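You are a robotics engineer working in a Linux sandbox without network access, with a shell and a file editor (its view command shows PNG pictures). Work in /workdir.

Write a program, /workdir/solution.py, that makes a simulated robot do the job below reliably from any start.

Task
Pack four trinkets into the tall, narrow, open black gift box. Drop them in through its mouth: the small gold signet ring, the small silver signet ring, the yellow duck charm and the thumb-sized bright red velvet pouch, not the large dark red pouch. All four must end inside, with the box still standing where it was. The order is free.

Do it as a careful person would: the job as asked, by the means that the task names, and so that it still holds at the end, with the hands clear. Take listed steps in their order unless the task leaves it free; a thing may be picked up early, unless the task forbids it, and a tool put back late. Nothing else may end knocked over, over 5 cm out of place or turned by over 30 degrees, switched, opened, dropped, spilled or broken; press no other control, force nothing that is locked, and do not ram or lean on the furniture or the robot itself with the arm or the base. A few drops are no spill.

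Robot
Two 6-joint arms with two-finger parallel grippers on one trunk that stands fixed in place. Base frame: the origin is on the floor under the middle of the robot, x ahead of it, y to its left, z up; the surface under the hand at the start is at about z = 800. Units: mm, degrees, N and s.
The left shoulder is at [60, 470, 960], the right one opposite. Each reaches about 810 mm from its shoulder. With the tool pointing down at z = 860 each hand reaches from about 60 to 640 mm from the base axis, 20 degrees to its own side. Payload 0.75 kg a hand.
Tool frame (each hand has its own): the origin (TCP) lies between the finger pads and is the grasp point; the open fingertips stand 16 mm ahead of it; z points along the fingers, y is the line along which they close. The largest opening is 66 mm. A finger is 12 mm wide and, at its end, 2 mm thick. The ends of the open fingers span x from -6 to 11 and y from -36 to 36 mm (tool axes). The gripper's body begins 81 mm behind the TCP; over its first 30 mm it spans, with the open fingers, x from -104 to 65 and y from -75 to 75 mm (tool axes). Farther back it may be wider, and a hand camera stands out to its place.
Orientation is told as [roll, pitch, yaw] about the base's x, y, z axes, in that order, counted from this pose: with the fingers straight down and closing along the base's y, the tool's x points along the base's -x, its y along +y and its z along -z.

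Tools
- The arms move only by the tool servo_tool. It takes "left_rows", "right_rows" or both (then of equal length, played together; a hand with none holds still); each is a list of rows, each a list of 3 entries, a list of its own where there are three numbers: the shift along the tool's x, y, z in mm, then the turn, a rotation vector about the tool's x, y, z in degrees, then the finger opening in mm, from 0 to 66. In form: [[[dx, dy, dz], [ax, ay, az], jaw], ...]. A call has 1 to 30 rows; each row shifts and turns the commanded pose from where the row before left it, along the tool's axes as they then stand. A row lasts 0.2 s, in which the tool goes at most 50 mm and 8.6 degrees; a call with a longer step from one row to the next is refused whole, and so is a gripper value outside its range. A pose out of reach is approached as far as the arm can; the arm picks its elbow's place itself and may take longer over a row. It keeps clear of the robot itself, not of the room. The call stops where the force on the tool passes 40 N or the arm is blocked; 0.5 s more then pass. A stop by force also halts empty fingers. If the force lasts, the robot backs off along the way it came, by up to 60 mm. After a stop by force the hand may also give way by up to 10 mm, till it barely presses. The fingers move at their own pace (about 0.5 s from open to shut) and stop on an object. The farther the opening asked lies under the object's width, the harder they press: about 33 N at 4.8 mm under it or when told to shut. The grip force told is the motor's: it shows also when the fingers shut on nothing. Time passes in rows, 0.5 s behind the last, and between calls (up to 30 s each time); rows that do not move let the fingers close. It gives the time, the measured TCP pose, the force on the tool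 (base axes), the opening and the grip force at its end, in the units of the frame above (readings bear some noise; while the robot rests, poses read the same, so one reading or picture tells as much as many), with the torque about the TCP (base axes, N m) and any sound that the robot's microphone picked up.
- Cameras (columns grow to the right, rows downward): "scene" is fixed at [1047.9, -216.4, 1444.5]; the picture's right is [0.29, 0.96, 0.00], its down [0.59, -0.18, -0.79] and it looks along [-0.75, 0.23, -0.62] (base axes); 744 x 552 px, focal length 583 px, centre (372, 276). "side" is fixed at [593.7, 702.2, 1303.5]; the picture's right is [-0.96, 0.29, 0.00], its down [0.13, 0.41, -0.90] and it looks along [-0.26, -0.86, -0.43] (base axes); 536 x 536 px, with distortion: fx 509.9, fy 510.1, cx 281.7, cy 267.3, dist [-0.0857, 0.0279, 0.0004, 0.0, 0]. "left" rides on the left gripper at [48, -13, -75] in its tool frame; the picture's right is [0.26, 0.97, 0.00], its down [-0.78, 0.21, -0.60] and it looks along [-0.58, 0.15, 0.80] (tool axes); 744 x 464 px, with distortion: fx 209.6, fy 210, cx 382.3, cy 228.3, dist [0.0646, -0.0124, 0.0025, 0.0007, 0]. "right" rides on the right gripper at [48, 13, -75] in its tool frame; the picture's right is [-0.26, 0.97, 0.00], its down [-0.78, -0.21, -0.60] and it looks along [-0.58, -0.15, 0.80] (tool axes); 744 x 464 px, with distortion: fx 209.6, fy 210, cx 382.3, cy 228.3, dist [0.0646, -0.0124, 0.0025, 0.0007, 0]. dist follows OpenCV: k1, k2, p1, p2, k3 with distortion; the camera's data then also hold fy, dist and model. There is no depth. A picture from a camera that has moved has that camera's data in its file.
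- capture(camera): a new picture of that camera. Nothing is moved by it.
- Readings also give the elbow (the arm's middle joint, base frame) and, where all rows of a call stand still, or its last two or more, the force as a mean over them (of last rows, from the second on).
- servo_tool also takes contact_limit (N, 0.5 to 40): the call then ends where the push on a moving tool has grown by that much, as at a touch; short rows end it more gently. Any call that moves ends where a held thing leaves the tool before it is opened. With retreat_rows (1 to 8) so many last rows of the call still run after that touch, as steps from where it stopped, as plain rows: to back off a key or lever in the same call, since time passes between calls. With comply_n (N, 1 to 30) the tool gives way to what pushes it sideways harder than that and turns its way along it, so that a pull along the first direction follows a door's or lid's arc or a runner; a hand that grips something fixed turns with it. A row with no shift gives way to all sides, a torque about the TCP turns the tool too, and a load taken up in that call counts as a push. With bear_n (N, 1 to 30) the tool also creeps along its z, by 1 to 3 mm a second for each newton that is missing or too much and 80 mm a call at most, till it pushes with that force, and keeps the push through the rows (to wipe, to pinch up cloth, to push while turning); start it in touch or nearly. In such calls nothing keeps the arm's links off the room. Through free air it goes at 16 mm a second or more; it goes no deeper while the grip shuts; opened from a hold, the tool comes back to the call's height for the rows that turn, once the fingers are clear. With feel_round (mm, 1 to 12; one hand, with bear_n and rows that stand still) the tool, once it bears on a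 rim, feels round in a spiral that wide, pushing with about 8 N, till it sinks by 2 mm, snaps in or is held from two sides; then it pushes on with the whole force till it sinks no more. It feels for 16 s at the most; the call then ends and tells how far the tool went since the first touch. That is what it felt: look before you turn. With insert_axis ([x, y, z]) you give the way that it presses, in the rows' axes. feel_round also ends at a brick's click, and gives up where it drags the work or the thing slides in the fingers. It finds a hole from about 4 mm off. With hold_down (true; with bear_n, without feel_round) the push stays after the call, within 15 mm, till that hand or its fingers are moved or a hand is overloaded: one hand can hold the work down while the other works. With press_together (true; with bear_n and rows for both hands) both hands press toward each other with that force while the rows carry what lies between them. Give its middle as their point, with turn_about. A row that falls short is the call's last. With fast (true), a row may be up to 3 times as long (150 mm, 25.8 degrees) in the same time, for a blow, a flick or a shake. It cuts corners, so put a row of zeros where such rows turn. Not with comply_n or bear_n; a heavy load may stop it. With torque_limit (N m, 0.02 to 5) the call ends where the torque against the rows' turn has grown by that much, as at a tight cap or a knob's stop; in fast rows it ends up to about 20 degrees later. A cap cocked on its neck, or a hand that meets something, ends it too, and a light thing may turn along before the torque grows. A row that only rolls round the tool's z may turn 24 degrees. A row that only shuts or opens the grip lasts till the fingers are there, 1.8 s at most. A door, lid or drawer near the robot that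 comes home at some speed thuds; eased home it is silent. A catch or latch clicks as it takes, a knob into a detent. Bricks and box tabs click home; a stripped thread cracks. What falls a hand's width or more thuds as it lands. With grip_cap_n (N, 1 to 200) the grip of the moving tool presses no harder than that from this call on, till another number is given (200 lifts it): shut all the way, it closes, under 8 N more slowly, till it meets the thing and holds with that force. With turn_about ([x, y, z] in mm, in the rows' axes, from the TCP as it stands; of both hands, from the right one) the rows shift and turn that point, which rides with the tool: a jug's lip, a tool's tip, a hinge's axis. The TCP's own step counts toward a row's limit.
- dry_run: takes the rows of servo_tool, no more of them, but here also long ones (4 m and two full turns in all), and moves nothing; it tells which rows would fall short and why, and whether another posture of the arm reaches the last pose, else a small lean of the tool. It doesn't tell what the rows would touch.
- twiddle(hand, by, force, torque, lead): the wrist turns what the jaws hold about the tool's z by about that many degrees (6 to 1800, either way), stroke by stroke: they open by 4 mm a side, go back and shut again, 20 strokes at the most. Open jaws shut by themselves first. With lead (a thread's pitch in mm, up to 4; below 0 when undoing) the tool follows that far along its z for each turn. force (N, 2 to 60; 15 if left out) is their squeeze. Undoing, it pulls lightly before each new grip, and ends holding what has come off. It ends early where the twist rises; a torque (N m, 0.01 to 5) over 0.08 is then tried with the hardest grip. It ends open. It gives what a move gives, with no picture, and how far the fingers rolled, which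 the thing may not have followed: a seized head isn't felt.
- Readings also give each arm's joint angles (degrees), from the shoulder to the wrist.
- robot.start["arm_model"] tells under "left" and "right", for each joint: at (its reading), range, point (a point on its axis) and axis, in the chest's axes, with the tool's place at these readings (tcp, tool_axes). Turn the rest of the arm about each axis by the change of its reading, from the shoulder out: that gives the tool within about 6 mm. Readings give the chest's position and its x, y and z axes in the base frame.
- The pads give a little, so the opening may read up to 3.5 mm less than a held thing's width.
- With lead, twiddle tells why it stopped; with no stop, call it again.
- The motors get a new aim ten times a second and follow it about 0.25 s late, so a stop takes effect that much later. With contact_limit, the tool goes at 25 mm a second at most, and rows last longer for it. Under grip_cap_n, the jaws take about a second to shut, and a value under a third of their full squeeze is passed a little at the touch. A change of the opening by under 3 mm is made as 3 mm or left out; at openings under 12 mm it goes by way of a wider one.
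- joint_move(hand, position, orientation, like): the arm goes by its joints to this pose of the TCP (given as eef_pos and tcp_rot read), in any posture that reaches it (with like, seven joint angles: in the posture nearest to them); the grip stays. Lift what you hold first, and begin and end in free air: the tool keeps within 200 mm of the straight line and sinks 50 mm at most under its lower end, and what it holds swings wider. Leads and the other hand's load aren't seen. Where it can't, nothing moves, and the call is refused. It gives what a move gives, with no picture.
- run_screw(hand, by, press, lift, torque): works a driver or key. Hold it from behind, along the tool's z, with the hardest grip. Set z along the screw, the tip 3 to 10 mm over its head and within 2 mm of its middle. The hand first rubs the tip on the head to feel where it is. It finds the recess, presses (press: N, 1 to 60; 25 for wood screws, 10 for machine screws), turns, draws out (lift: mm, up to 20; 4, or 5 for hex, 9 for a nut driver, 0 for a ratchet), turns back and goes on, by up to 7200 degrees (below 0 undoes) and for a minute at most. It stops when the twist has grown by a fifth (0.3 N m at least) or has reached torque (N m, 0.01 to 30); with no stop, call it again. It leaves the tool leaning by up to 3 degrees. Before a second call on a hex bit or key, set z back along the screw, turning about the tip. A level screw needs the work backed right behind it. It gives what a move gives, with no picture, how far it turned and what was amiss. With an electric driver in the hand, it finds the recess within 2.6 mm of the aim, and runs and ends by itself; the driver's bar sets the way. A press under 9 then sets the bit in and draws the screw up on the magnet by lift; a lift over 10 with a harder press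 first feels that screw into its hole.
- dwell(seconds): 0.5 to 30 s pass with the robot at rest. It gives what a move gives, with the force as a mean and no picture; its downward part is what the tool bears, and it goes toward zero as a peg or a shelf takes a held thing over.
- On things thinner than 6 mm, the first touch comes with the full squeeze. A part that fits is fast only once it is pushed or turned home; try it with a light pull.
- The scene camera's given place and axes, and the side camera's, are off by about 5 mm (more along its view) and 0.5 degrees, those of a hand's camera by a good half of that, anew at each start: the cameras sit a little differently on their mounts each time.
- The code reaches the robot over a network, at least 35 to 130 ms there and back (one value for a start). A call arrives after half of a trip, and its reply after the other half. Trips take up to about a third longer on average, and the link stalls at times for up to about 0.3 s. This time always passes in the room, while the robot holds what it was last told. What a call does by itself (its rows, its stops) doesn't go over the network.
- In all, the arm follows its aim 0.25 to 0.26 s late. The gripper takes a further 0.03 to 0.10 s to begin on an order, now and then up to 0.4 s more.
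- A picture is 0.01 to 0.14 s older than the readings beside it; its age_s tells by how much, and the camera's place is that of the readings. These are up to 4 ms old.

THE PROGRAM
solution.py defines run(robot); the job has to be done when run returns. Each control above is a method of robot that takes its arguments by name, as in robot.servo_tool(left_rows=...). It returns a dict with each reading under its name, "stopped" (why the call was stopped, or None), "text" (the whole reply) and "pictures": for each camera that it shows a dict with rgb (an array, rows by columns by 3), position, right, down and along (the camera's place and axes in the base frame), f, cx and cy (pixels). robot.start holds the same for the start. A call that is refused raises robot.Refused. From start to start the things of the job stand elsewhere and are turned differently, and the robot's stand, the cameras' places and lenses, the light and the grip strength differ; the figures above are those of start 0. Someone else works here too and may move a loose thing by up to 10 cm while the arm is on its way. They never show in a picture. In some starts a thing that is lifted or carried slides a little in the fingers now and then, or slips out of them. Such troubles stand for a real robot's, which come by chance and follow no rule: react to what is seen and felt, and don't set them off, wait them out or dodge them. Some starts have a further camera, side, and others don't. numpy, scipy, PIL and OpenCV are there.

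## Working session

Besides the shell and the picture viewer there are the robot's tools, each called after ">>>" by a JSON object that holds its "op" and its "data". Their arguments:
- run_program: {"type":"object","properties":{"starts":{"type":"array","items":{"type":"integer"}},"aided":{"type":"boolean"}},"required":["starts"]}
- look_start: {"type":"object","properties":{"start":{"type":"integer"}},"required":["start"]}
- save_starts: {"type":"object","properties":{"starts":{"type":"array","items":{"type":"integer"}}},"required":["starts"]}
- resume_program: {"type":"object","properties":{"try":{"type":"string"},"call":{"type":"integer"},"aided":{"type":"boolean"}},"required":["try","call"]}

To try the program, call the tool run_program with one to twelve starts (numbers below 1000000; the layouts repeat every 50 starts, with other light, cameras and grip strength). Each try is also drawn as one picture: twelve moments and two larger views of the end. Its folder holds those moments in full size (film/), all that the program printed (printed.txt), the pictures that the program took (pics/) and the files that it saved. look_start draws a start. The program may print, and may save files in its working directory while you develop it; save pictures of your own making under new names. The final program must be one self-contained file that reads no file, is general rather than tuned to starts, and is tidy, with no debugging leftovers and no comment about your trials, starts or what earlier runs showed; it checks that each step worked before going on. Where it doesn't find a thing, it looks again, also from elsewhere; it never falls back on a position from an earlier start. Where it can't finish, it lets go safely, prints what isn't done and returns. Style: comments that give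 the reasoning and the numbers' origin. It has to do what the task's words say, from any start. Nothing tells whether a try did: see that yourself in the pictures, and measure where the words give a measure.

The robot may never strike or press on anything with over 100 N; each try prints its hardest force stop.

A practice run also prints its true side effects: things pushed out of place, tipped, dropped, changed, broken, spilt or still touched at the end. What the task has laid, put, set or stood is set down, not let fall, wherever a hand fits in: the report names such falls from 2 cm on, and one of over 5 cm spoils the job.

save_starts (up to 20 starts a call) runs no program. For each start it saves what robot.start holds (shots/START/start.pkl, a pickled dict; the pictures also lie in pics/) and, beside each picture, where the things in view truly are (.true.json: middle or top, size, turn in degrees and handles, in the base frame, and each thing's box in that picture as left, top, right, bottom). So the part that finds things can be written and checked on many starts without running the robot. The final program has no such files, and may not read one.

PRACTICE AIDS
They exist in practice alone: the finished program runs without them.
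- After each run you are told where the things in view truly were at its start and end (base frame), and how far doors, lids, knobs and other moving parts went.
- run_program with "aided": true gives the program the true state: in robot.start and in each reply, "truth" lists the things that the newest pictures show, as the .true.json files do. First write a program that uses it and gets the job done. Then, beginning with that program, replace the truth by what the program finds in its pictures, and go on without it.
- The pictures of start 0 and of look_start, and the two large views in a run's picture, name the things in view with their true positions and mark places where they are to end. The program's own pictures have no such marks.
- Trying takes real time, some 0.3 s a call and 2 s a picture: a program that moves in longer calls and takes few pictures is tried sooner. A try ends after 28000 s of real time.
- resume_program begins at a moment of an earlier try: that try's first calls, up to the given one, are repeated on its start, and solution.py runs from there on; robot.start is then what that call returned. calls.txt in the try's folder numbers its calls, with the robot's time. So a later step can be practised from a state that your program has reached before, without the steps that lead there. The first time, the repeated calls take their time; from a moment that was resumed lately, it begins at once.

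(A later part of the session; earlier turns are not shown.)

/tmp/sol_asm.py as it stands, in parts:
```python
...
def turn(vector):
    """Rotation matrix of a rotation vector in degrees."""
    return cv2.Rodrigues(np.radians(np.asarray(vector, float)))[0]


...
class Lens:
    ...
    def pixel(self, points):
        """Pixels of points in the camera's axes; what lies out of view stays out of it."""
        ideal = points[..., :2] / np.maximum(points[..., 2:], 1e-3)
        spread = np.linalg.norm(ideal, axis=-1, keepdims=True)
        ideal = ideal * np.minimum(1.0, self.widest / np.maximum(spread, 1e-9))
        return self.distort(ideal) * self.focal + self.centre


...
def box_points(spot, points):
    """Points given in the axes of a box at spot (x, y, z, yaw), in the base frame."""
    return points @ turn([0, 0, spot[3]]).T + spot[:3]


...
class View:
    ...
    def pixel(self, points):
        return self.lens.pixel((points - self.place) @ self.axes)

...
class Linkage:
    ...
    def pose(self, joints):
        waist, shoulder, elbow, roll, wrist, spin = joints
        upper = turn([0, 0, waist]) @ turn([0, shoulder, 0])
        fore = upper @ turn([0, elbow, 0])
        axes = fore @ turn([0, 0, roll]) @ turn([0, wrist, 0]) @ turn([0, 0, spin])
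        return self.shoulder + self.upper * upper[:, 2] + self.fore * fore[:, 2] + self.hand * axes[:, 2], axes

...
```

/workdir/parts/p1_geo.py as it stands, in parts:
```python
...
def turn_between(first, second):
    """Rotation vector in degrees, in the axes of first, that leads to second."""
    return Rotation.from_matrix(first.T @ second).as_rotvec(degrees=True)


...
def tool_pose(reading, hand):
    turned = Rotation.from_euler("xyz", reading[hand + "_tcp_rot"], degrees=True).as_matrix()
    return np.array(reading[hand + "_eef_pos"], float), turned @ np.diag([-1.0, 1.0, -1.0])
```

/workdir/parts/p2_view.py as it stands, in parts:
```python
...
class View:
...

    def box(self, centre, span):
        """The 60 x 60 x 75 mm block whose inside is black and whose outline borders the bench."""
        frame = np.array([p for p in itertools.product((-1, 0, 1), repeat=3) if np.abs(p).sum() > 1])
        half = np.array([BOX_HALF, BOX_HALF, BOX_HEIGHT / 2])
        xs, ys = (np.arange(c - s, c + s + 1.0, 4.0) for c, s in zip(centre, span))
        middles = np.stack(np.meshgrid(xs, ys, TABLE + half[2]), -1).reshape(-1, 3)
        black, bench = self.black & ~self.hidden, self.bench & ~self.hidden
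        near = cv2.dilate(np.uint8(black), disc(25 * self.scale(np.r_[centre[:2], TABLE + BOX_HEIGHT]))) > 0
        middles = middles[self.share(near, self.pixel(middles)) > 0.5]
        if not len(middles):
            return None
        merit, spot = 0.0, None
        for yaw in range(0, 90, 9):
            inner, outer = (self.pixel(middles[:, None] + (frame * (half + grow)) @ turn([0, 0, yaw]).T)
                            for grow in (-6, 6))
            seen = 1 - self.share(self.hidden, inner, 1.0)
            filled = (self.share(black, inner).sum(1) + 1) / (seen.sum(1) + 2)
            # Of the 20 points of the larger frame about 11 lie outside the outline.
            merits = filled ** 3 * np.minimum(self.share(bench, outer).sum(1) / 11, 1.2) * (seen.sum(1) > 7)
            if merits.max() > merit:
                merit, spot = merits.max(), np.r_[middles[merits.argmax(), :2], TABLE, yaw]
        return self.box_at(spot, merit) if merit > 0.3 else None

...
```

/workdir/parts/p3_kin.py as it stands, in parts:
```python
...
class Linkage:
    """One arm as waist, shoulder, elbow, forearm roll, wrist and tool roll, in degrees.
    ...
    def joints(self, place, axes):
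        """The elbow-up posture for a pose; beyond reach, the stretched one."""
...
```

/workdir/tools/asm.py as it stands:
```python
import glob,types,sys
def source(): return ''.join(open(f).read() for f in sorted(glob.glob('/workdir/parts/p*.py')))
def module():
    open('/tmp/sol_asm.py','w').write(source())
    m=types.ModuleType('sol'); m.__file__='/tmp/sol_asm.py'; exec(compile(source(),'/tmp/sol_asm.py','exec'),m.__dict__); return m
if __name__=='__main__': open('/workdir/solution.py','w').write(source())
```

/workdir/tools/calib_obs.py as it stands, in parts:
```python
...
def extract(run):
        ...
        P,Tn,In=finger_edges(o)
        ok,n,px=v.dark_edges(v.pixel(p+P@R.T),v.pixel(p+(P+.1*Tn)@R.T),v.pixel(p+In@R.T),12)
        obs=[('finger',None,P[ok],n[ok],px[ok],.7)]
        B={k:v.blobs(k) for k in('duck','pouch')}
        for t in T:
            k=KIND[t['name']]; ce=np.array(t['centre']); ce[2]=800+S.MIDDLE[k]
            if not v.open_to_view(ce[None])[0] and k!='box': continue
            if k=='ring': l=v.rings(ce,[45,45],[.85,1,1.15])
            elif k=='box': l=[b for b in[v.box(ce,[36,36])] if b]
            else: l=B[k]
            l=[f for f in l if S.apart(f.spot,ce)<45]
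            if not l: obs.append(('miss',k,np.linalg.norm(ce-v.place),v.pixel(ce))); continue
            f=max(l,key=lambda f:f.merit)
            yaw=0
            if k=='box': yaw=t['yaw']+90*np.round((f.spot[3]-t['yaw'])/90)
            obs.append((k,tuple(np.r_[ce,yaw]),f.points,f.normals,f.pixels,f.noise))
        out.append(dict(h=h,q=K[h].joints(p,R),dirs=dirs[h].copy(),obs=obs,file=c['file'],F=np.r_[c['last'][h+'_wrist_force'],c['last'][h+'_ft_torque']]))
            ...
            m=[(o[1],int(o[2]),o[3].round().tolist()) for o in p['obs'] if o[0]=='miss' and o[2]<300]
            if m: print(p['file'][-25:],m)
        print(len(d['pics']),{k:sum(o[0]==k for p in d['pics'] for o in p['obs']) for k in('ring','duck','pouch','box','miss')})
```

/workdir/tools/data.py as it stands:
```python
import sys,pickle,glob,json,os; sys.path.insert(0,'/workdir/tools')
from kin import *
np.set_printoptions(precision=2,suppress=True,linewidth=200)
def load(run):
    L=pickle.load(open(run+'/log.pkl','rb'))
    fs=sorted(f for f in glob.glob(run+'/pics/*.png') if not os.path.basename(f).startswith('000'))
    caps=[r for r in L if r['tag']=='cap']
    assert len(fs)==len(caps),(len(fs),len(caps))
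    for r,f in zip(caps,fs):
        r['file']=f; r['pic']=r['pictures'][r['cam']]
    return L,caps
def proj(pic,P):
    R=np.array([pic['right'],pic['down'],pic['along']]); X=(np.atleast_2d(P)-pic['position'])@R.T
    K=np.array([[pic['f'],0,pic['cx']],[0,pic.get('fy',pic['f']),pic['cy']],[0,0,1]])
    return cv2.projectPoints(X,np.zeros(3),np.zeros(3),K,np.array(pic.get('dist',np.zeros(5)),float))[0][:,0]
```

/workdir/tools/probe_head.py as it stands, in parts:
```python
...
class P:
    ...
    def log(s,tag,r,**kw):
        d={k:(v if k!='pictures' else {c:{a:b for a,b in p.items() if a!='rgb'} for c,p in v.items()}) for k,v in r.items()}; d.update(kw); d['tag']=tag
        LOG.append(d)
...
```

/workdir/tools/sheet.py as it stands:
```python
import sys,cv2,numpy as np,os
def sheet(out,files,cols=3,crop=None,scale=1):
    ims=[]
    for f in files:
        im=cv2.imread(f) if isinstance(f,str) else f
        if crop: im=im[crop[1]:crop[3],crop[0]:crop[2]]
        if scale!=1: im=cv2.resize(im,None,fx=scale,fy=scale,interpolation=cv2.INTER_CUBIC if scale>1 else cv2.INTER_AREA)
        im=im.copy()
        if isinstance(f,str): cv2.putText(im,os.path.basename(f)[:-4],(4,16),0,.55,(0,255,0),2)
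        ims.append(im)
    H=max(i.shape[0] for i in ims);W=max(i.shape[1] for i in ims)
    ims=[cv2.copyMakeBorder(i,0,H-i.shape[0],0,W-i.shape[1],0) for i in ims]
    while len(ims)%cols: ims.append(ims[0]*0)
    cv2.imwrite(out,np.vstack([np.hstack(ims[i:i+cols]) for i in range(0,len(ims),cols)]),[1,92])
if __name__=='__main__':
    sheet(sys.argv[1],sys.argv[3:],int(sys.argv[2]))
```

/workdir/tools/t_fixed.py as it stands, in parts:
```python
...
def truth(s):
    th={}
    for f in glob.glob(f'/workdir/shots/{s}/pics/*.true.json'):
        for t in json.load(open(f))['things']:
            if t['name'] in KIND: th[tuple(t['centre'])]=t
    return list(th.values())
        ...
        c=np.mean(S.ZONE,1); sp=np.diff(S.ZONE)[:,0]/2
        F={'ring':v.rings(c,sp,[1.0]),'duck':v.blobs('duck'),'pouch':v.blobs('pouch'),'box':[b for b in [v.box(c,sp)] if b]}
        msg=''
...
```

```bash
cd /workdir; cat > tools/calib_fit.py <<'E'
import sys,time; sys.path[:0]=['/workdir/tools']
from t_fixed import *
from scipy.optimize import least_squares
def mk(cls,d): o=cls.__new__(cls); o.__dict__.update(d); return o
def feats(q):
    a,s,e,r1,w,r2=np.radians(q); t=np.sin(s+e+w)
    return np.array([np.sin(s),np.sin(s+e),t,np.cos(r2),np.sin(r2)])
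def fit(run,h,mode):
    d=pickle.load(open(run+'/obs.pkl','rb')); K=mk(S.Linkage,d['K'][h]); lens=mk(S.Lens,d['lens']); m=d['mount'][h]
    pics=[p for p in d['pics'] if p['h']==h]; n=len(pics)
    fm=np.mean([feats(p['q']) for p in pics],0)
    def dq(x,i):
        p=pics[i]; r=x[6:12].copy()
        if 'sag' in mode: r+=x[12:42].reshape(6,5)@(feats(p['q'])-fm)
        if 'back' in mode: r+=x[42:48]*p['dirs']
        return r
    def resp(x,i,extra=np.zeros(6),tag=False):
        p=pics[i]; P,R=K.pose(p['q']+dq(x,i)+extra); c=m[0]+x[:3]; C=S.turn(x[3:6])@m[1]; out=[]
        for o in p['obs']:
            if o[0]=='miss': continue
            X=o[2] if o[0]=='finger' else (S.box_points(np.array(o[1]),o[2])-P)@R
            r=((lens.pixel((X-c)@C)-o[4])*o[3]).sum(1)
            out.append((o[0],r) if tag else r/o[5]/np.sqrt(max(1,len(r)/6))*(.5 if o[0]=='finger' else 1))
        return out if tag else np.concatenate(out)
    pri=np.r_[2.5,2.5,2.5,.35,.35,.35,[3]*6,[3]*30,[1]*6]
    r=least_squares(lambda x:np.concatenate([resp(x,i) for i in range(n)]+[x/pri]),np.zeros(48),loss='soft_l1',max_nfev=15)
    x=r.x; R={}
    for i in range(n):
        for k,rr in resp(x,i,tag=True): R.setdefault(k,[]).extend(rr)
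    print(run[-7:],h,mode,'cost %.0f'%r.cost,{k:round(float(np.percentile(np.abs(v),68)),2) for k,v in R.items()},'mount',x[:6],'off',x[6:12])
    if 'sag' in mode: print(x[12:42].reshape(6,5).T)
    if 'back' in mode: print('back',x[42:48])
    return x,pics,K,dq,resp
if __name__=='__main__':
  for run in ('runs/005_start0','runs/005_start9','runs/005_start26'):
    for h in S.HANDS:
        for mode in sys.argv[1:]: fit(run,h,mode)
E
time python3 tools/calib_fit.py none sag+back
```

```text
_start0 left none cost 416 {'finger': 0.42, 'ring': 0.78, 'duck': 1.66, 'box': 1.49, 'pouch': 0.67} mount [ 0.69  1.4  -0.04 -0.01  0.11  0.08] off [ 0.07  0.26 -0.76  1.43  1.76 -1.6 ]
_start0 left sag+back cost 347 {'finger': 0.31, 'ring': 0.35, 'duck': 0.69, 'box': 1.39, 'pouch': 0.4} mount [ 0.78  2.51 -0.42  0.71  0.08  0.25] off [-0.66  1.51 -3.6   2.62  4.38 -2.55]
[[  2.76  -3.28   2.47  -1.34   0.27  -1.04]
 [ -2.66   1.51   0.95   1.63  -5.06   5.44]
 [  2.25   2.88   0.35  -3.05  -7.54 -17.35]
 [ -0.01  -0.56   1.09   0.72  -1.09  -0.3 ]
 [  1.56  -0.3   -0.91   1.31  -0.6   -0.03]]
back [ 0.    0.15 -0.13 -0.05 -0.25 -1.56]
_start0 right none cost 205 {'finger': 0.42, 'ring': 1.05, 'pouch': 1.26, 'box': 1.49, 'duck': 1.89} mount [-0.8   0.85 -2.82 -0.27 -0.05  0.22] off [ 1.36 -0.18  0.72 -3.48 -1.63 -5.81]
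_start0 right sag+back cost 221 {'finger': 0.99, 'ring': 0.73, 'pouch': 2.29, 'box': 1.7, 'duck': 1.08} mount [-0.39 -0.4  -1.08 -0.32 -0.43 -0.85] off [ 1.28 -0.02  0.04 -3.23 -0.83 -3.67]
[[ 0.43  0.32  0.17  0.28  0.03 -0.14]
 [-0.31 -0.04 -0.16 -0.22 -0.16 -0.05]
 [-0.06  0.67 -0.06  0.08 -0.34 -0.23]
 [-0.13  0.08 -0.03  0.21  0.25  1.3 ]
 [ 0.02  0.04  0.04 -0.03 -0.02 -0.18]]
back [ 0.05 -0.02  0.03  0.24  0.01  0.39]
_start9 left none cost 485 {'finger': 0.42, 'ring': 0.93, 'box': 1.5, 'duck': 1.66, 'pouch': 0.68} mount [ 3.48 -0.98 -8.69 -0.08 -0.28 -0.75] off [-0.3  -0.64  1.28  0.5  -1.55  3.17]
_start9 left sag+back cost 391 {'finger': 0.45, 'ring': 0.5, 'box': 1.3, 'duck': 0.98, 'pouch': 1.29} mount [ 3.79 -0.23 -8.05  0.1  -0.57 -0.45] off [-0.53 -0.73  1.27  1.03 -1.55  2.57]
[[ 1.01 -1.43  1.51 -0.9  -0.21  0.8 ]
 [-0.99  0.32  0.33 -0.85 -0.51  0.1 ]
 [ 0.16 -0.97  1.87  0.05 -1.99  0.14]
 [ 0.15  0.22  0.5   0.05 -0.01 -0.18]
 [ 1.37  1.12  2.19  0.02  1.46 -0.94]]
back [-0.03  0.03  0.01 -0.11  0.02  0.01]
_start9 right none cost 971 {'finger': 0.7, 'ring': 0.73, 'pouch': 0.75, 'box': 4.32, 'duck': 1.63} mount [-0.96  5.25  2.13  0.22  0.17  0.64] off [ 2.2   0.94 -1.82 -4.93  0.18  0.73]
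_start9 right sag+back cost 896 {'finger': 0.68, 'ring': 0.57, 'pouch': 1.2, 'box': 3.68, 'duck': 1.88} mount [ 0.17  6.05  2.94  0.51 -0.92  0.95] off [ 2.17  0.62 -1.15 -4.62 -0.43 -0.02]
[[-0.05 -1.13  0.35 -0.7   2.32  0.07]
 [-0.84  1.32 -0.45 -1.05 -0.96 -0.99]
 [-0.97  1.38 -0.64  1.56 -0.6   0.49]
 [-0.03 -0.1   0.1   0.12  0.52 -0.38]
 [ 0.49  0.39  0.37  0.24  0.17  0.03]]
back [ 0.06 -0.07 -0.06 -0.17 -0.06  0.12]
start26 left none cost 2033 {'finger': 0.9, 'ring': 1.63, 'duck': 2.49, 'box': 5.67} mount [-6.23  0.36  1.31  0.07  0.7  -0.01] off [-1.79  0.47 -1.8   3.62  0.93 -1.93]
start26 left sag+back cost 1482 {'finger': 1.18, 'ring': 0.61, 'duck': 3.08, 'box': 4.17} mount [-4.17  1.17  2.55  0.55 -0.79  0.13] off [-2.31 -0.04 -0.66  2.49 -0.04 -0.58]
[[-0.92 -0.95  1.44  1.42  0.79  0.91]
 [ 0.32  0.09  0.6   0.58  0.43  0.13]
 [ 0.4  -1.11 -0.18  1.31 -0.68  0.15]
 [-0.53  0.69 -1.37  0.96  1.87  1.54]
 [-0.18  0.07  0.35 -0.25 -0.13 -0.18]]
back [-0.1   0.03  0.01  1.99 -0.04 -0.36]
start26 right none cost 170 {'finger': 0.33, 'ring': 0.66, 'box': 1.17, 'duck': 0.33} mount [-3.31  2.56  5.72  0.15  0.08  0.66] off [-0.15  0.71 -1.42 -0.04  1.95 -0.05]
start26 right sag+back cost 131 {'finger': 0.27, 'ring': 0.52, 'box': 0.99, 'duck': 0.52} mount [-3.85  2.17  5.55 -0.06  0.52  0.55] off [-0.18 -0.43 -0.44 -0.1   1.3  -0.26]
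[[-0.78  0.04 -0.5   0.95  0.08 -0.95]
 [ 0.59  0.7  -0.66 -0.72 -1.79  0.22]
 [ 0.69  5.15 -0.91 -1.2  -0.02  0.24]
 [ 0.2  -1.    1.05 -0.54 -0.98  0.45]
 [-0.11 -2.16 -0.92 -0.15  0.21  0.11]]
back [-0.05 -0.05 -0.04 -0.22  0.03  0.31]
real	0m30.868s
user	0m43.934s
sys	0m0.135s
```

```bash
cd /workdir; python3 - <<'E'
import re
s=open('tools/calib_fit.py').read()
s=s.replace("""    r=least_squares(lambda x:np.concatenate([resp(x,i) for i in range(n)]+[x/pri]),np.zeros(48),loss='soft_l1',max_nfev=15)
    x=r.x; R={}""","""    f=lambda x:np.concatenate([resp(x,i) for i in range(n)])
    x=np.zeros(48); act=list(range(12))+(list(range(12,42)) if 'sag' in mode else [])+(list(range(42,48)) if 'back' in mode else [])
    for c in (10,3,1.5,1,.7,.7):
        r0=f(x); J=np.zeros((len(r0),48))
        for j in act: J[:,j]=(f(x+.01*np.eye(48)[j])-r0)/.01
        y=x.copy()
        for _ in range(6):
            w=1/(1+((r0+J@(y-x))/c)**2)
            y=np.linalg.solve(J.T@(J*w[:,None])+np.diag(1/pri**2),J.T@(w*(J@x-r0)))
        x=y
    class r: cost=np.log(1+(f(x)/.7)**2).sum()
    R={}""").replace("np.percentile(np.abs(v),68)","np.percentile(np.abs(v),50)")
open('tools/calib_fit.py','w').write(s)
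E
python3 - <<'E'
import sys; sys.path[:0]=['/workdir/tools']
from calib_fit import *
from sheet import sheet
ims=[]
for run,h in(('runs/005_start26','left'),('runs/005_start9','right')):
    x,pics,K,dq,resp=fit(run,h,'none')
    d=pickle.load(open(run+'/obs.pkl','rb')); lens=mk(S.Lens,d['lens']); m=d['mount'][h]
    l=[]
    for i,p in enumerate(pics):
        for (k,r),o in zip(resp(x,i,tag=True),[o for o in p['obs'] if o[0]!='miss']):
            if k=='box': l.append((np.median(np.abs(r)),i,o))
    print([(i,round(e,1)) for e,i,o in l])
    l.sort(key=lambda a:-a[0])
    for e,i,o in l[:8:2]:
        p=pics[i]; im=cv2.imread(p['file']); im=(255*(im/255.)**.7).astype(np.uint8)
        P,R=K.pose(p['q']+dq(x,i)); X=(S.box_points(np.array(o[1]),o[2])-P)@R; u=lens.pixel((X-m[0]-x[:3])@(S.turn(x[3:6])@m[1]))
        for a in u: cv2.circle(im,tuple(int(v) for v in a),1,(0,255,0),-1)
        for a in o[4]: cv2.circle(im,tuple(int(v) for v in a),1,(0,0,255),-1)
        c=u.mean(0).astype(int); x0=np.clip(c[0]-180,0,744-360); y0=np.clip(c[1]-130,0,464-260)
        ims.append(im[y0:y0+260,x0:x0+360])
sheet('view/a.jpg',ims,4)
E
```

```text
start26 left none cost 1090 {'finger': 0.64, 'ring': 0.89, 'duck': 1.03, 'box': 1.21} mount [-5.67  0.33  2.   -0.1   0.23  0.19] off [-1.67  0.21 -1.21  3.64  0.31 -2.39]
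[(2, np.float64(19.4)), (3, np.float64(18.3)), (4, np.float64(44.4)), (5, np.float64(14.3)), (6, np.float64(57.0)), (7, np.float64(45.9)), (8, np.float64(0.9)), (9, np.float64(0.7)), (10, np.float64(0.7)), (11, np.float64(1.2)), (20, np.float64(0.6)), (21, np.float64(1.7)), (22, np.float64(0.3)), (23, np.float64(0.4))]
_start9 right none cost 913 {'finger': 0.32, 'ring': 0.43, 'pouch': 0.69, 'box': 2.86, 'duck': 0.54} mount [-1.19  5.16  2.28  0.21  0.31  0.46] off [ 2.09  0.73 -1.57 -4.73  0.03  0.67]
[(4, np.float64(3.8)), (5, np.float64(3.1)), (8, np.float64(2.9)), (9, np.float64(2.8)), (10, np.float64(4.7)), (11, np.float64(1.6)), (12, np.float64(0.8)), (16, np.float64(2.2)), (17, np.float64(0.5)), (18, np.float64(42.3)), (19, np.float64(0.9)), (20, np.float64(1.5)), (21, np.float64(4.5)), (22, np.float64(5.2)), (23, np.float64(6.7))]
```

View /workdir/view/a.jpg

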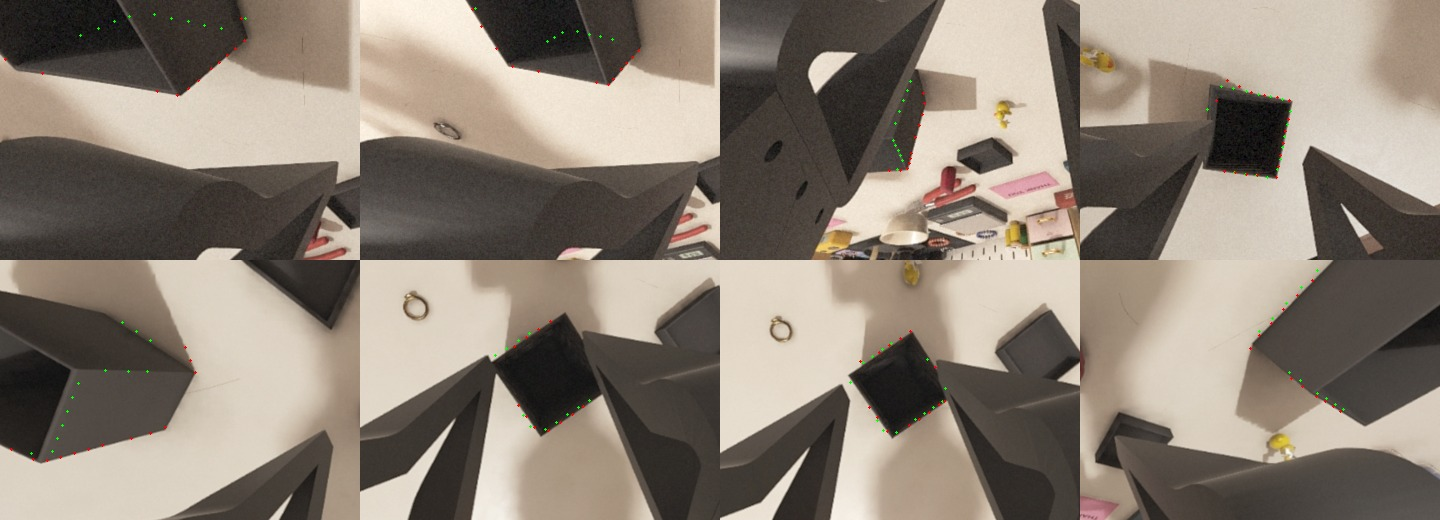

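```bash
cd /workdir; python3 - <<'E'
s=open('parts/p2_view.py').read()
s=s.replace("def box(self, centre, span):","def box(self, centre, span, yaws):").replace("for yaw in range(0, 90, 9):","for yaw in yaws:").replace("(seen.sum(1) > 7)","(seen.sum(1) > 12)")
open('parts/p2_view.py','w').write(s)
s=open('tools/calib_obs.py').read()
s=s.replace("v.box(ce,[36,36])","v.box(ce,[36,36],t['yaw']+np.arange(-8,9,4))").replace("if m: print","if 0: print")
open('tools/calib_obs.py','w').write(s)
s=open('tools/t_fixed.py').read()
s=s.replace("v.box(c,sp)","v.box(c,sp,range(0,90,9))")
open('tools/t_fixed.py','w').write(s)
s=open('tools/calib_fit.py').read()
s=s.replace("P,R=K.pose(p['q']+dq(x,i)+extra); c=","P,R=K.pose(p['q']+dq(x,i)+extra); P=P+R@x[48:51]+x[54:57]; R=R@S.turn(x[51:54]); B=S.turn(x[57:60]); P=K.shoulder+B@(P-K.shoulder); R=B@R; c=")
s=s.replace("[1]*6]","[1]*6,[4]*3,[2]*3,[4]*3,[1]*3]").replace("np.zeros(48)","np.zeros(60)").replace("len(r0),48","len(r0),60").replace("np.eye(48)","np.eye(60)")
s=s.replace("if 'back' in mode else [])","if 'back' in mode else [])+(list(range(48,54)) if 'tool' in mode else [])+(list(range(54,60)) if 'base' in mode else [])")
s=s.replace("    return x,pics","    if 'tool' in mode or 'base' in mode: print('     tool',x[48:54],'base',x[54:60])\n    return x,pics")
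s=s.replace("    if 'sag' in mode: print(x[12:42].reshape(6,5).T)\n","")
open('tools/calib_fit.py','w').write(s)
E
python3 tools/calib_obs.py runs/005_start0 runs/005_start9 runs/005_start26; python3 tools/calib_fit.py none tool base back sag | cut -c1-210
```

```text
40 {'ring': 19, 'duck': 11, 'pouch': 14, 'box': 20, 'miss': 35}
48 {'ring': 44, 'duck': 24, 'pouch': 20, 'box': 25, 'miss': 39}
40 {'ring': 37, 'duck': 20, 'pouch': 0, 'box': 16, 'miss': 45}
_start0 left none cost 336 {'finger': 0.18, 'ring': 0.53, 'duck': 0.96, 'box': 0.73, 'pouch': 0.56} mount [ 0.52  1.18  0.02 -0.05  0.17 -0.03] off [-0.    0.11 -0.45  1.57  1.47 -1.41]
_start0 left tool cost 309 {'finger': 0.18, 'ring': 0.39, 'duck': 1.31, 'box': 0.61, 'pouch': 1.0} mount [ 0.56  1.17 -0.1   0.03  0.13 -0.08] off [-0.03 -0.1  -0.42  1.57  1.57 -0.96]
     tool [ 0.37  1.21  1.52  0.38 -0.18 -0.43] base [0. 0. 0. 0. 0. 0.]
_start0 left base cost 281 {'finger': 0.18, 'ring': 0.31, 'duck': 0.68, 'box': 0.62, 'pouch': 0.22} mount [ 0.66  1.04 -0.11 -0.09  0.1  -0.08] off [-0.06 -0.14 -0.32  1.88  2.03 -1.46]
     tool [0. 0. 0. 0. 0. 0.] base [ 1.67 -3.74  1.04  0.23  0.07 -0.01]
_start0 left back cost 324 {'finger': 0.17, 'ring': 0.51, 'duck': 1.25, 'box': 0.74, 'pouch': 0.82} mount [ 0.56  1.18  0.01 -0.06  0.14 -0.03] off [-0.19  0.1  -0.47  1.86  1.5  -1.68]
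back [-0.08  0.01  0.03 -0.05  0.04 -0.12]
_start0 left sag cost 268 {'finger': 0.2, 'ring': 0.34, 'duck': 0.47, 'box': 0.51, 'pouch': 0.3} mount [ 0.75  1.59 -0.21  0.25  0.04  0.02] off [-0.22  0.73 -1.59  1.89  2.52 -1.69]
_start0 right none cost 329 {'finger': 0.24, 'ring': 0.76, 'pouch': 1.11, 'box': 0.58, 'duck': 1.46} mount [-0.96  1.07 -2.89 -0.2   0.04  0.24] off [ 1.36 -0.1   0.63 -3.52 -1.58 -5.91]
_start0 right tool cost 312 {'finger': 0.18, 'ring': 0.69, 'pouch': 0.51, 'box': 0.71, 'duck': 0.93} mount [-0.92  1.05 -2.94 -0.25  0.03  0.26] off [ 1.4  -0.08  0.77 -3.57 -1.76 -4.02]
     tool [-0.9  -1.04 -0.68 -0.32  0.3  -1.79] base [0. 0. 0. 0. 0. 0.]
_start0 right base cost 315 {'finger': 0.22, 'ring': 0.69, 'pouch': 0.39, 'box': 0.76, 'duck': 1.02} mount [-0.95  1.2  -3.03 -0.14  0.07  0.27] off [ 1.09  0.46  0.19 -3.61 -1.35 -5.97]
     tool [0. 0. 0. 0. 0. 0.] base [-1.96  1.02  1.24  0.11 -0.2   0.12]
_start0 right back cost 320 {'finger': 0.21, 'ring': 0.7, 'pouch': 0.64, 'box': 0.67, 'duck': 1.15} mount [-0.9   0.99 -2.92 -0.25  0.02  0.23] off [ 1.41  0.07  0.35 -3.57 -1.29 -5.73]
back [ 0.05 -0.03  0.03  0.16 -0.    0.31]
_start0 right sag cost 265 {'finger': 0.19, 'ring': 0.35, 'pouch': 0.46, 'box': 0.61, 'duck': 0.36} mount [-0.86  0.64 -3.05 -0.45  0.03  0.16] off [ 1.42 -0.19  0.76 -3.63 -1.66 -5.63]
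_start9 left none cost 561 {'finger': 0.27, 'ring': 0.56, 'duck': 1.33, 'box': 0.61, 'pouch': 0.46} mount [ 3.39 -0.45 -7.96 -0.02 -0.26 -0.43] off [-0.26 -0.57  0.99  0.44 -1.22  2.84]
_start9 left tool cost 546 {'finger': 0.25, 'ring': 0.51, 'duck': 1.24, 'box': 0.59, 'pouch': 0.43} mount [ 3.   -0.   -8.    0.15 -0.03 -0.32] off [-0.3  -0.58  0.9   0.54 -1.1   1.87]
     tool [ 0.81 -0.57 -0.01 -0.28 -0.5   0.83] base [0. 0. 0. 0. 0. 0.]
_start9 left base cost 463 {'finger': 0.3, 'ring': 0.31, 'duck': 1.15, 'box': 0.77, 'pouch': 0.69} mount [ 3.53 -0.4  -8.3   0.   -0.26 -0.4 ] off [ 0.16 -0.49  0.53  0.59 -1.04  3.15]
     tool [0. 0. 0. 0. 0. 0.] base [-4.96 -2.51 -1.43 -0.05  0.01  0.02]
_start9 left back cost 518 {'finger': 0.31, 'ring': 0.41, 'duck': 1.13, 'box': 0.8, 'pouch': 0.66} mount [ 3.5  -0.8  -8.02 -0.21 -0.3  -0.49] off [-0.33 -0.7   1.05  0.65 -1.21  2.78]
back [ 0.    0.04 -0.02 -0.15 -0.02 -0.09]
_start9 left sag cost 423 {'finger': 0.26, 'ring': 0.21, 'duck': 0.68, 'box': 0.55, 'pouch': 1.18} mount [ 3.05 -0.03 -7.97  0.14 -0.06 -0.32] off [-0.44 -1.06  1.5   0.81 -1.62  2.69]
_start9 right none cost 650 {'finger': 0.4, 'ring': 0.54, 'pouch': 0.5, 'box': 1.03, 'duck': 0.95} mount [-1.15  5.17  2.82  0.27  0.17  0.47] off [ 2.31  0.82 -1.56 -5.12 -0.03  0.99]
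_start9 right tool cost 610 {'finger': 0.26, 'ring': 0.54, 'pouch': 0.38, 'box': 0.85, 'duck': 1.13} mount [-0.86  4.14  1.93 -0.4   0.15  0.23] off [ 2.26  0.42 -1.03 -5.01 -0.36  0.64]
     tool [ 1.5  -0.64  2.05  0.47 -0.66  0.28] base [0. 0. 0. 0. 0. 0.]
_start9 right base cost 567 {'finger': 0.32, 'ring': 0.4, 'pouch': 0.79, 'box': 0.72, 'duck': 0.68} mount [-0.92  5.19  2.17  0.25  0.15  0.43] off [ 1.6  -0.63 -1.91 -4.68 -0.24  0.54]
     tool [0. 0. 0. 0. 0. 0.] base [-4.77  1.77 -0.93 -1.43  0.95  0.18]
_start9 right back cost 644 {'finger': 0.28, 'ring': 0.54, 'pouch': 0.56, 'box': 0.92, 'duck': 1.36} mount [-1.03  4.99  2.61  0.13  0.13  0.43] off [ 2.18  0.95 -1.76 -4.89  0.11  0.92]
back [ 0.05  0.01  0.    0.12 -0.01 -0.16]
_start9 right sag cost 505 {'finger': 0.31, 'ring': 0.37, 'pouch': 0.62, 'box': 0.54, 'duck': 0.43} mount [-0.34  4.91  2.46  0.02 -0.32  0.41] off [ 2.27  0.59 -1.08 -5.07 -0.43  0.63]
start26 left none cost 619 {'finger': 0.55, 'ring': 0.95, 'duck': 1.08, 'box': 0.56} mount [-5.52  0.48  2.07 -0.08  0.13  0.29] off [-1.63  0.16 -1.11  3.57  0.19 -2.46]
start26 left tool cost 597 {'finger': 0.36, 'ring': 0.92, 'duck': 1.3, 'box': 0.4} mount [-5.58  0.29  1.79 -0.01 -0.04  0.05] off [-1.61  0.12 -0.93  3.54 -0.03 -1.52]
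     tool [ 0.5   0.62 -0.16  0.05  0.05 -0.68] base [0. 0. 0. 0. 0. 0.]
start26 left base cost 385 {'finger': 0.43, 'ring': 0.32, 'duck': 1.4, 'box': 0.43} mount [-5.76  0.3   1.65 -0.23  0.19  0.3 ] off [-0.77  1.82 -1.91  3.95  0.24 -1.8 ]
     tool [0. 0. 0. 0. 0. 0.] base [-8.1  -3.98  2.72 -1.1   0.08 -0.08]
start26 left back cost 563 {'finger': 0.54, 'ring': 0.58, 'duck': 1.17, 'box': 0.66} mount [-5.57  0.53  1.7   0.03  0.16  0.22] off [-1.68  0.1  -1.    3.1   0.06 -1.9 ]
back [-0.14  0.02  0.01  0.34  0.   -0.21]
start26 left sag cost 386 {'finger': 0.38, 'ring': 0.28, 'duck': 0.71, 'box': 0.39} mount [-5.79  0.58  1.64  0.17  0.14  0.09] off [-1.65  0.21 -1.15  3.45  0.16 -2.28]
start26 right none cost 186 {'finger': 0.23, 'ring': 0.41, 'box': 0.39, 'duck': 0.3} mount [-3.26  2.44  5.66  0.12  0.1   0.53] off [-0.15  0.74 -1.52 -0.08  2.04  0.11]
start26 right tool cost 179 {'finger': 0.19, 'ring': 0.37, 'box': 0.39, 'duck': 0.43} mount [-3.15  1.64  5.6  -0.31  0.07  0.34] off [-0.15  0.79 -1.34 -0.09  1.76  0.21]
     tool [ 0.28  0.32 -1.62  0.51 -0.07  0.09] base [0. 0. 0. 0. 0. 0.]
start26 right base cost 177 {'finger': 0.21, 'ring': 0.41, 'box': 0.36, 'duck': 0.28} mount [-3.26  2.47  5.68  0.13  0.1   0.55] off [ 0.05  0.41 -0.65  0.11  1.46  0.33]
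     tool [0. 0. 0. 0. 0. 0.] base [ 3.02 -0.55  3.45 -0.27 -0.06  0.01]
start26 right back cost 178 {'finger': 0.19, 'ring': 0.36, 'box': 0.38, 'duck': 0.32} mount [-3.29  2.46  5.68  0.12  0.11  0.55] off [-0.16  0.53 -1.29 -0.02  1.81 -0.2 ]
back [ 0.02  0.06 -0.05  0.07 -0.02  0.31]
start26 right sag cost 142 {'finger': 0.19, 'ring': 0.34, 'box': 0.44, 'duck': 0.36} mount [-3.55  2.03  5.57 -0.09  0.34  0.44] off [-0.04 -0.06 -1.   -0.26  1.76  0.09]
```

```bash
cd /workdir; python3 - <<'E'
import sys; sys.path[:0]=['/workdir/tools']
from t_fixed import *
def tilt(h,p,z,reach=588):
    d=np.hypot(p[0]-60,p[1]-(470 if h=='left' else -470))
    for t in range(0,90):
        if np.hypot(d-200*np.sin(np.radians(t)),z+200*np.cos(np.radians(t))-960)<reach: return t
    return 99
A=[]
for s in range(40):
    T=truth(s); b=[t for t in T if t['name']=='tall gift box'][0]['centre']
    line=''
    for t in T:
        if t['name']=='tall gift box': continue
        o=[(max(tilt(h,t['centre'],825),tilt(h,b,900)),tilt(h,t['centre'],825),tilt(h,b,900),h[0]) for h in S.HANDS]
        m=min(o); A.append((t['name'][:4],)+m)
        if m[0]>33: line+=f" {t['name'][:4]} pick{m[1]} drop{m[2]} {m[3]};"
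    if line: print(s,line)
for k in('sign','duck','velv'): print(k,np.percentile([a[2] for a in A if a[0]==k],[50,75,90,100]),np.percentile([a[3] for a in A if a[0]==k],[50,75,90,100]))
E
```

```text
2  sign pick35 drop0 l; velv pick15 drop47 r;
7  duck pick6 drop39 l;
8  duck pick37 drop29 l;
10  duck pick19 drop52 l;
11  velv pick39 drop15 r;
14  duck pick46 drop0 r;
26  velv pick34 drop9 r;
29  sign pick0 drop35 l; duck pick17 drop35 l;
32  velv pick41 drop0 l;
sign [ 0.   0.  14.1 35. ] [ 0.   10.25 21.1  35.  ]
duck [13.5  20.25 28.1  46.  ] [ 9.   21.75 29.   52.  ]
velv [10.   18.25 27.1  41.  ] [ 2.   16.25 30.   47.  ]
```

```bash
cd /workdir; cat parts/p1_geo.py parts/p3_kin.py > solution.py; cat >> solution.py <<'E'

def run(robot):
    np.set_printoptions(precision=2,suppress=True,linewidth=200)
    st=robot.start; h='right'; K=Linkage(st,h)
    r=robot.dry_run(right_rows=[[[0,0,10],[0,0,0],66]]); print(r['text'])
    r=robot.joint_move(hand=h,position=[420,-250,980],orientation=[0,0,30]); print([l for l in r['text'].split('\n') if not l.startswith(('left','chest'))])
    R=turn([0,0,30])@np.diag([-1.,1,-1]); aim=K.joints(np.array([420,-250,980.]),R)
    q=K.joints(*tool_pose(r,h)); print('after joint_move c-q',aim-q, q, r[h+'_joint angles'])
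    def to(new,n=2,still=1,tag=''):
        nonlocal aim,q
        rows=[];p,R=K.pose(aim)
        for a in np.linspace(aim,new,n+1)[1:]:
            p1,R1=K.pose(a); rows.append([(R.T@(p1-p)).tolist(),turn_between(R,R1).tolist(),40]); p,R=p1,R1
        r=robot.servo_tool(right_rows=rows+[[[0,0,0],[0,0,0],40]]*still)
        q1=K.joints(*tool_pose(r,h)); print(tag,'dc',new-aim,'dq',q1-q,'c-q',new-q1); aim=new; q=q1
    to(K.joints(np.array([480,-230,900.]),R),6,tag='far')
    for j,steps in((0,[.3,.3,.3,-.3,-.3,-.3]),(4,[.8,.8,.8,-.8,-.8,-.8]),(2,[.7,.7,.7,-.7,-.7,-.7,-.7]),(1,[.6,.6,.6,-.8,-.8,-.8,-.8,-.8,.8,.8,.8,.8])):
        for s in steps: to(aim+s*np.eye(6)[j],1,tag='j%d'%j)
    r=robot.dwell(seconds=5); q1=K.joints(*tool_pose(r,h)); print('dwell',q1-q); q=q1
    p,R=K.pose(aim)
    for i in range(5): to(K.joints(p-[0,0,10*(i+1)],R),2,tag='down')
    to(K.joints(p+[0,0,60],R),6,tag='up')
E
```

```text
(no output)
```

>>> {"op": "run_program", "data": {"starts": [1]}}

```text
start 1: the program ran to its end; ended at 47 s after 41 calls; force stops 0; side effects: none; picture: runs/006_start1/film.png
truly, at the start (base frame, mm): signet ring middle [377.0, 19.0, 803.0], turned 150.0 degrees; tall gift box middle [429.0, -60.0, 838.0], turned 166.0 degrees; signet ring middle [352.0, -129.0, 803.0], turned 128.0 degrees; duck charm middle [547.0, 197.0, 817.0], turned -164.0 degrees; velvet bead pouch middle [532.0, -65.0, 818.0], turned -13.0 degrees; red jar lid middle [565.0, 290.0, 867.0], turned -90.0 degrees; red bead jar middle [565.0, 290.0, 835.0], turned -90.0 degrees; blue jar lid middle [565.0, 365.0, 867.0], turned -90.0 degrees; blue bead jar middle [565.0, 365.0, 835.0], turned -90.0 degrees; wide shallow drawer middle [443.0, 11.0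, 698.0], slid to 0.0 (shut 0.0, open 360.0); white jar lid middle [565.0, 440.0, 867.0], turned -90.0 degrees; tall gift box lid middle [630.0, 0.0, 808.0], turned -90.0 degrees; white bead jar middle [565.0, 440.0, 835.0], turned -90.0 degrees
truly, at the end (base frame, mm): signet ring middle [377.0, 19.0, 803.0], turned 150.0 degrees; tall gift box middle [429.0, -60.0, 838.0], turned 166.0 degrees; signet ring middle [352.0, -129.0, 803.0], turned 128.0 degrees; duck charm middle [547.0, 197.0, 817.0], turned -164.0 degrees; velvet bead pouch middle [532.0, -65.0, 818.0], turned -13.0 degrees; pliers middle [708.0, -172.0, 808.0], turned -82.0 degrees; index card middle [565.0, -470.0, 801.0], turned -90.0 degrees; tall gift box lid middle [630.0, 0.0, 808.0], turned -90.0 degrees; bead dish middle [775.0, -300.0, 818.0], turned -90.0 degrees; index card middle [660.0, -470.0, 801.0], turned -90.0 degrees; tare key middle [789.0, -220.0, 818.0], slid to -0.0 (shut 0.0, open 2.0); wide shallow drawer middle [443.0, 11.0, 698.0], slid to 0.0 (shut 0.0, open 360.0); red jar lid middle [565.0, 290.0, 867.0], turned -90.0 degrees; red bead jar middle [565.0, 290.0, 835.0], turned -90.0 degrees; big satin scrunchie middle [350.0, -550.0, 815.0], turned -90.0 degrees; blue jar lid middle [565.0, 365.0, 867.0], turned -90.0 degrees
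truly, parts that move: wide shallow drawer slides from 0 (shut) to 360 (open) mm: 0 at the start, 0 to 0 on the way, 0 at the end; tare key slides from 0 (shut) to 2 (open) mm: -0 at the start, -0 to -0 on the way, -0 at the end; counter plus key slides from 0 (shut) to 2 (open) mm: -0 at the start, -0 to -0 on the way, -0 at the end
 -0.2   0.01 -0.14  0.1 ]
j2 dc [ 0.   0.  -0.7  0.   0.   0. ] dq [-0.03  0.06 -0.63  0.11  0.08  0.04] c-q [ 0.03 -0.71 -0.27 -0.1  -0.22  0.06]
j2 dc [ 0.   0.  -0.7  0.   0.   0. ] dq [ 0.01  0.02 -0.36 -0.21 -0.26 -0.03] c-q [ 0.02 -0.73 -0.61  0.11  0.04  0.09]
j1 dc [0.  0.6 0.  0.  0.  0. ] dq [ 0.01  0.17  0.05 -0.11 -0.02  0.05] c-q [ 0.01 -0.3  -0.66  0.22  0.06  0.05]
j1 dc [0.  0.6 0.  0.  0.  0. ] dq [ 0.01  0.51 -0.11 -0.    0.11  0.01] c-q [-0.   -0.21 -0.55  0.22 -0.05  0.03]
j1 dc [0.  0.6 0.  0.  0.  0. ] dq [ 0.01  0.89 -0.18 -0.    0.09  0.01] c-q [-0.01 -0.49 -0.37  0.22 -0.14  0.02]
j1 dc [ 0.  -0.8  0.   0.   0.   0. ] dq [-0.03  0.02 -0.09  0.1   0.07 -0.06] c-q [ 0.01 -1.31 -0.28  0.12 -0.21  0.08]
j1 dc [ 0.  -0.8  0.   0.   0.   0. ] dq [ 0.02 -0.04  0.05  0.11 -0.11 -0.02] c-q [-0.   -2.06 -0.33  0.01 -0.1   0.09]
j1 dc [ 0.  -0.8  0.   0.   0.   0. ] dq [-0.02 -0.14 -0.06 -0.11  0.1   0.01] c-q [ 0.02 -2.72 -0.27  0.12 -0.21  0.08]
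j1 dc [ 0.  -0.8  0.   0.   0.   0. ] dq [-0.01 -1.01 -0.01  0.01  0.03 -0.01] c-q [ 0.03 -2.51 -0.26  0.11 -0.23  0.09]
j1 dc [ 0.  -0.8  0.   0.   0.   0. ] dq [ 0.02 -0.95 -0.01  0.11 -0.04 -0.01] c-q [ 0.   -2.36 -0.24 -0.   -0.19  0.1 ]
j1 dc [0.  0.8 0.  0.  0.  0. ] dq [-0.01 -0.01 -0.04  0.11 -0.05 -0.04] c-q [ 0.02 -1.55 -0.21 -0.11 -0.14  0.15]
j1 dc [0.  0.8 0.  0.  0.  0. ] dq [ 0.   -0.01 -0.02 -0.    0.03  0.  ] c-q [ 0.02 -0.74 -0.19 -0.11 -0.18  0.15]
j1 dc [0.  0.8 0.  0.  0.  0. ] dq [-0.01  0.33  0.02 -0.   -0.05 -0.01] c-q [ 0.02 -0.27 -0.21 -0.1  -0.13  0.16]
j1 dc [0.  0.8 0.  0.  0.  0. ] dq [-0.03  0.74  0.01 -0.01 -0.05 -0.03] c-q [ 0.05 -0.2  -0.22 -0.1  -0.08  0.19]
dwell [-0.02  0.06  0.14  0.   -0.1   0.08]
down dc [ 0.    0.66  0.88  0.   -1.54  0.  ] dq [-0.03  0.5   0.77  0.   -1.58 -0.03] c-q [ 0.11 -0.1  -0.26 -0.1   0.06  0.14]
down dc [ 0.    0.71  0.81  0.   -1.52 -0.  ] dq [ 0.    0.72  0.79  0.   -1.51 -0.  ] c-q [ 0.11 -0.11 -0.25 -0.1   0.05  0.14]
down dc [ 0.    0.76  0.73  0.   -1.49 -0.  ] dq [ 0.05  0.87  0.68 -0.11 -1.55  0.09] c-q [ 0.06 -0.22 -0.19  0.    0.11  0.05]
down dc [ 0.    0.8   0.66  0.   -1.47  0.  ] dq [ 0.01  0.73  0.73  0.   -1.46  0.01] c-q [ 0.05 -0.15 -0.25  0.    0.11  0.05]
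down dc [ 0.    0.84  0.6   0.   -1.44 -0.  ] dq [-0.05  0.88  0.55 -0.   -1.33 -0.05] c-q [ 0.1  -0.19 -0.21  0.    0.    0.1 ]
up dc [  0.    -6.69 -10.59  -0.    17.28  -0.  ] dq [ 0.09 -4.54 -9.61  0.09 16.65 -0.03] c-q [ 0.01 -2.35 -1.19 -0.08  0.63  0.13]
```

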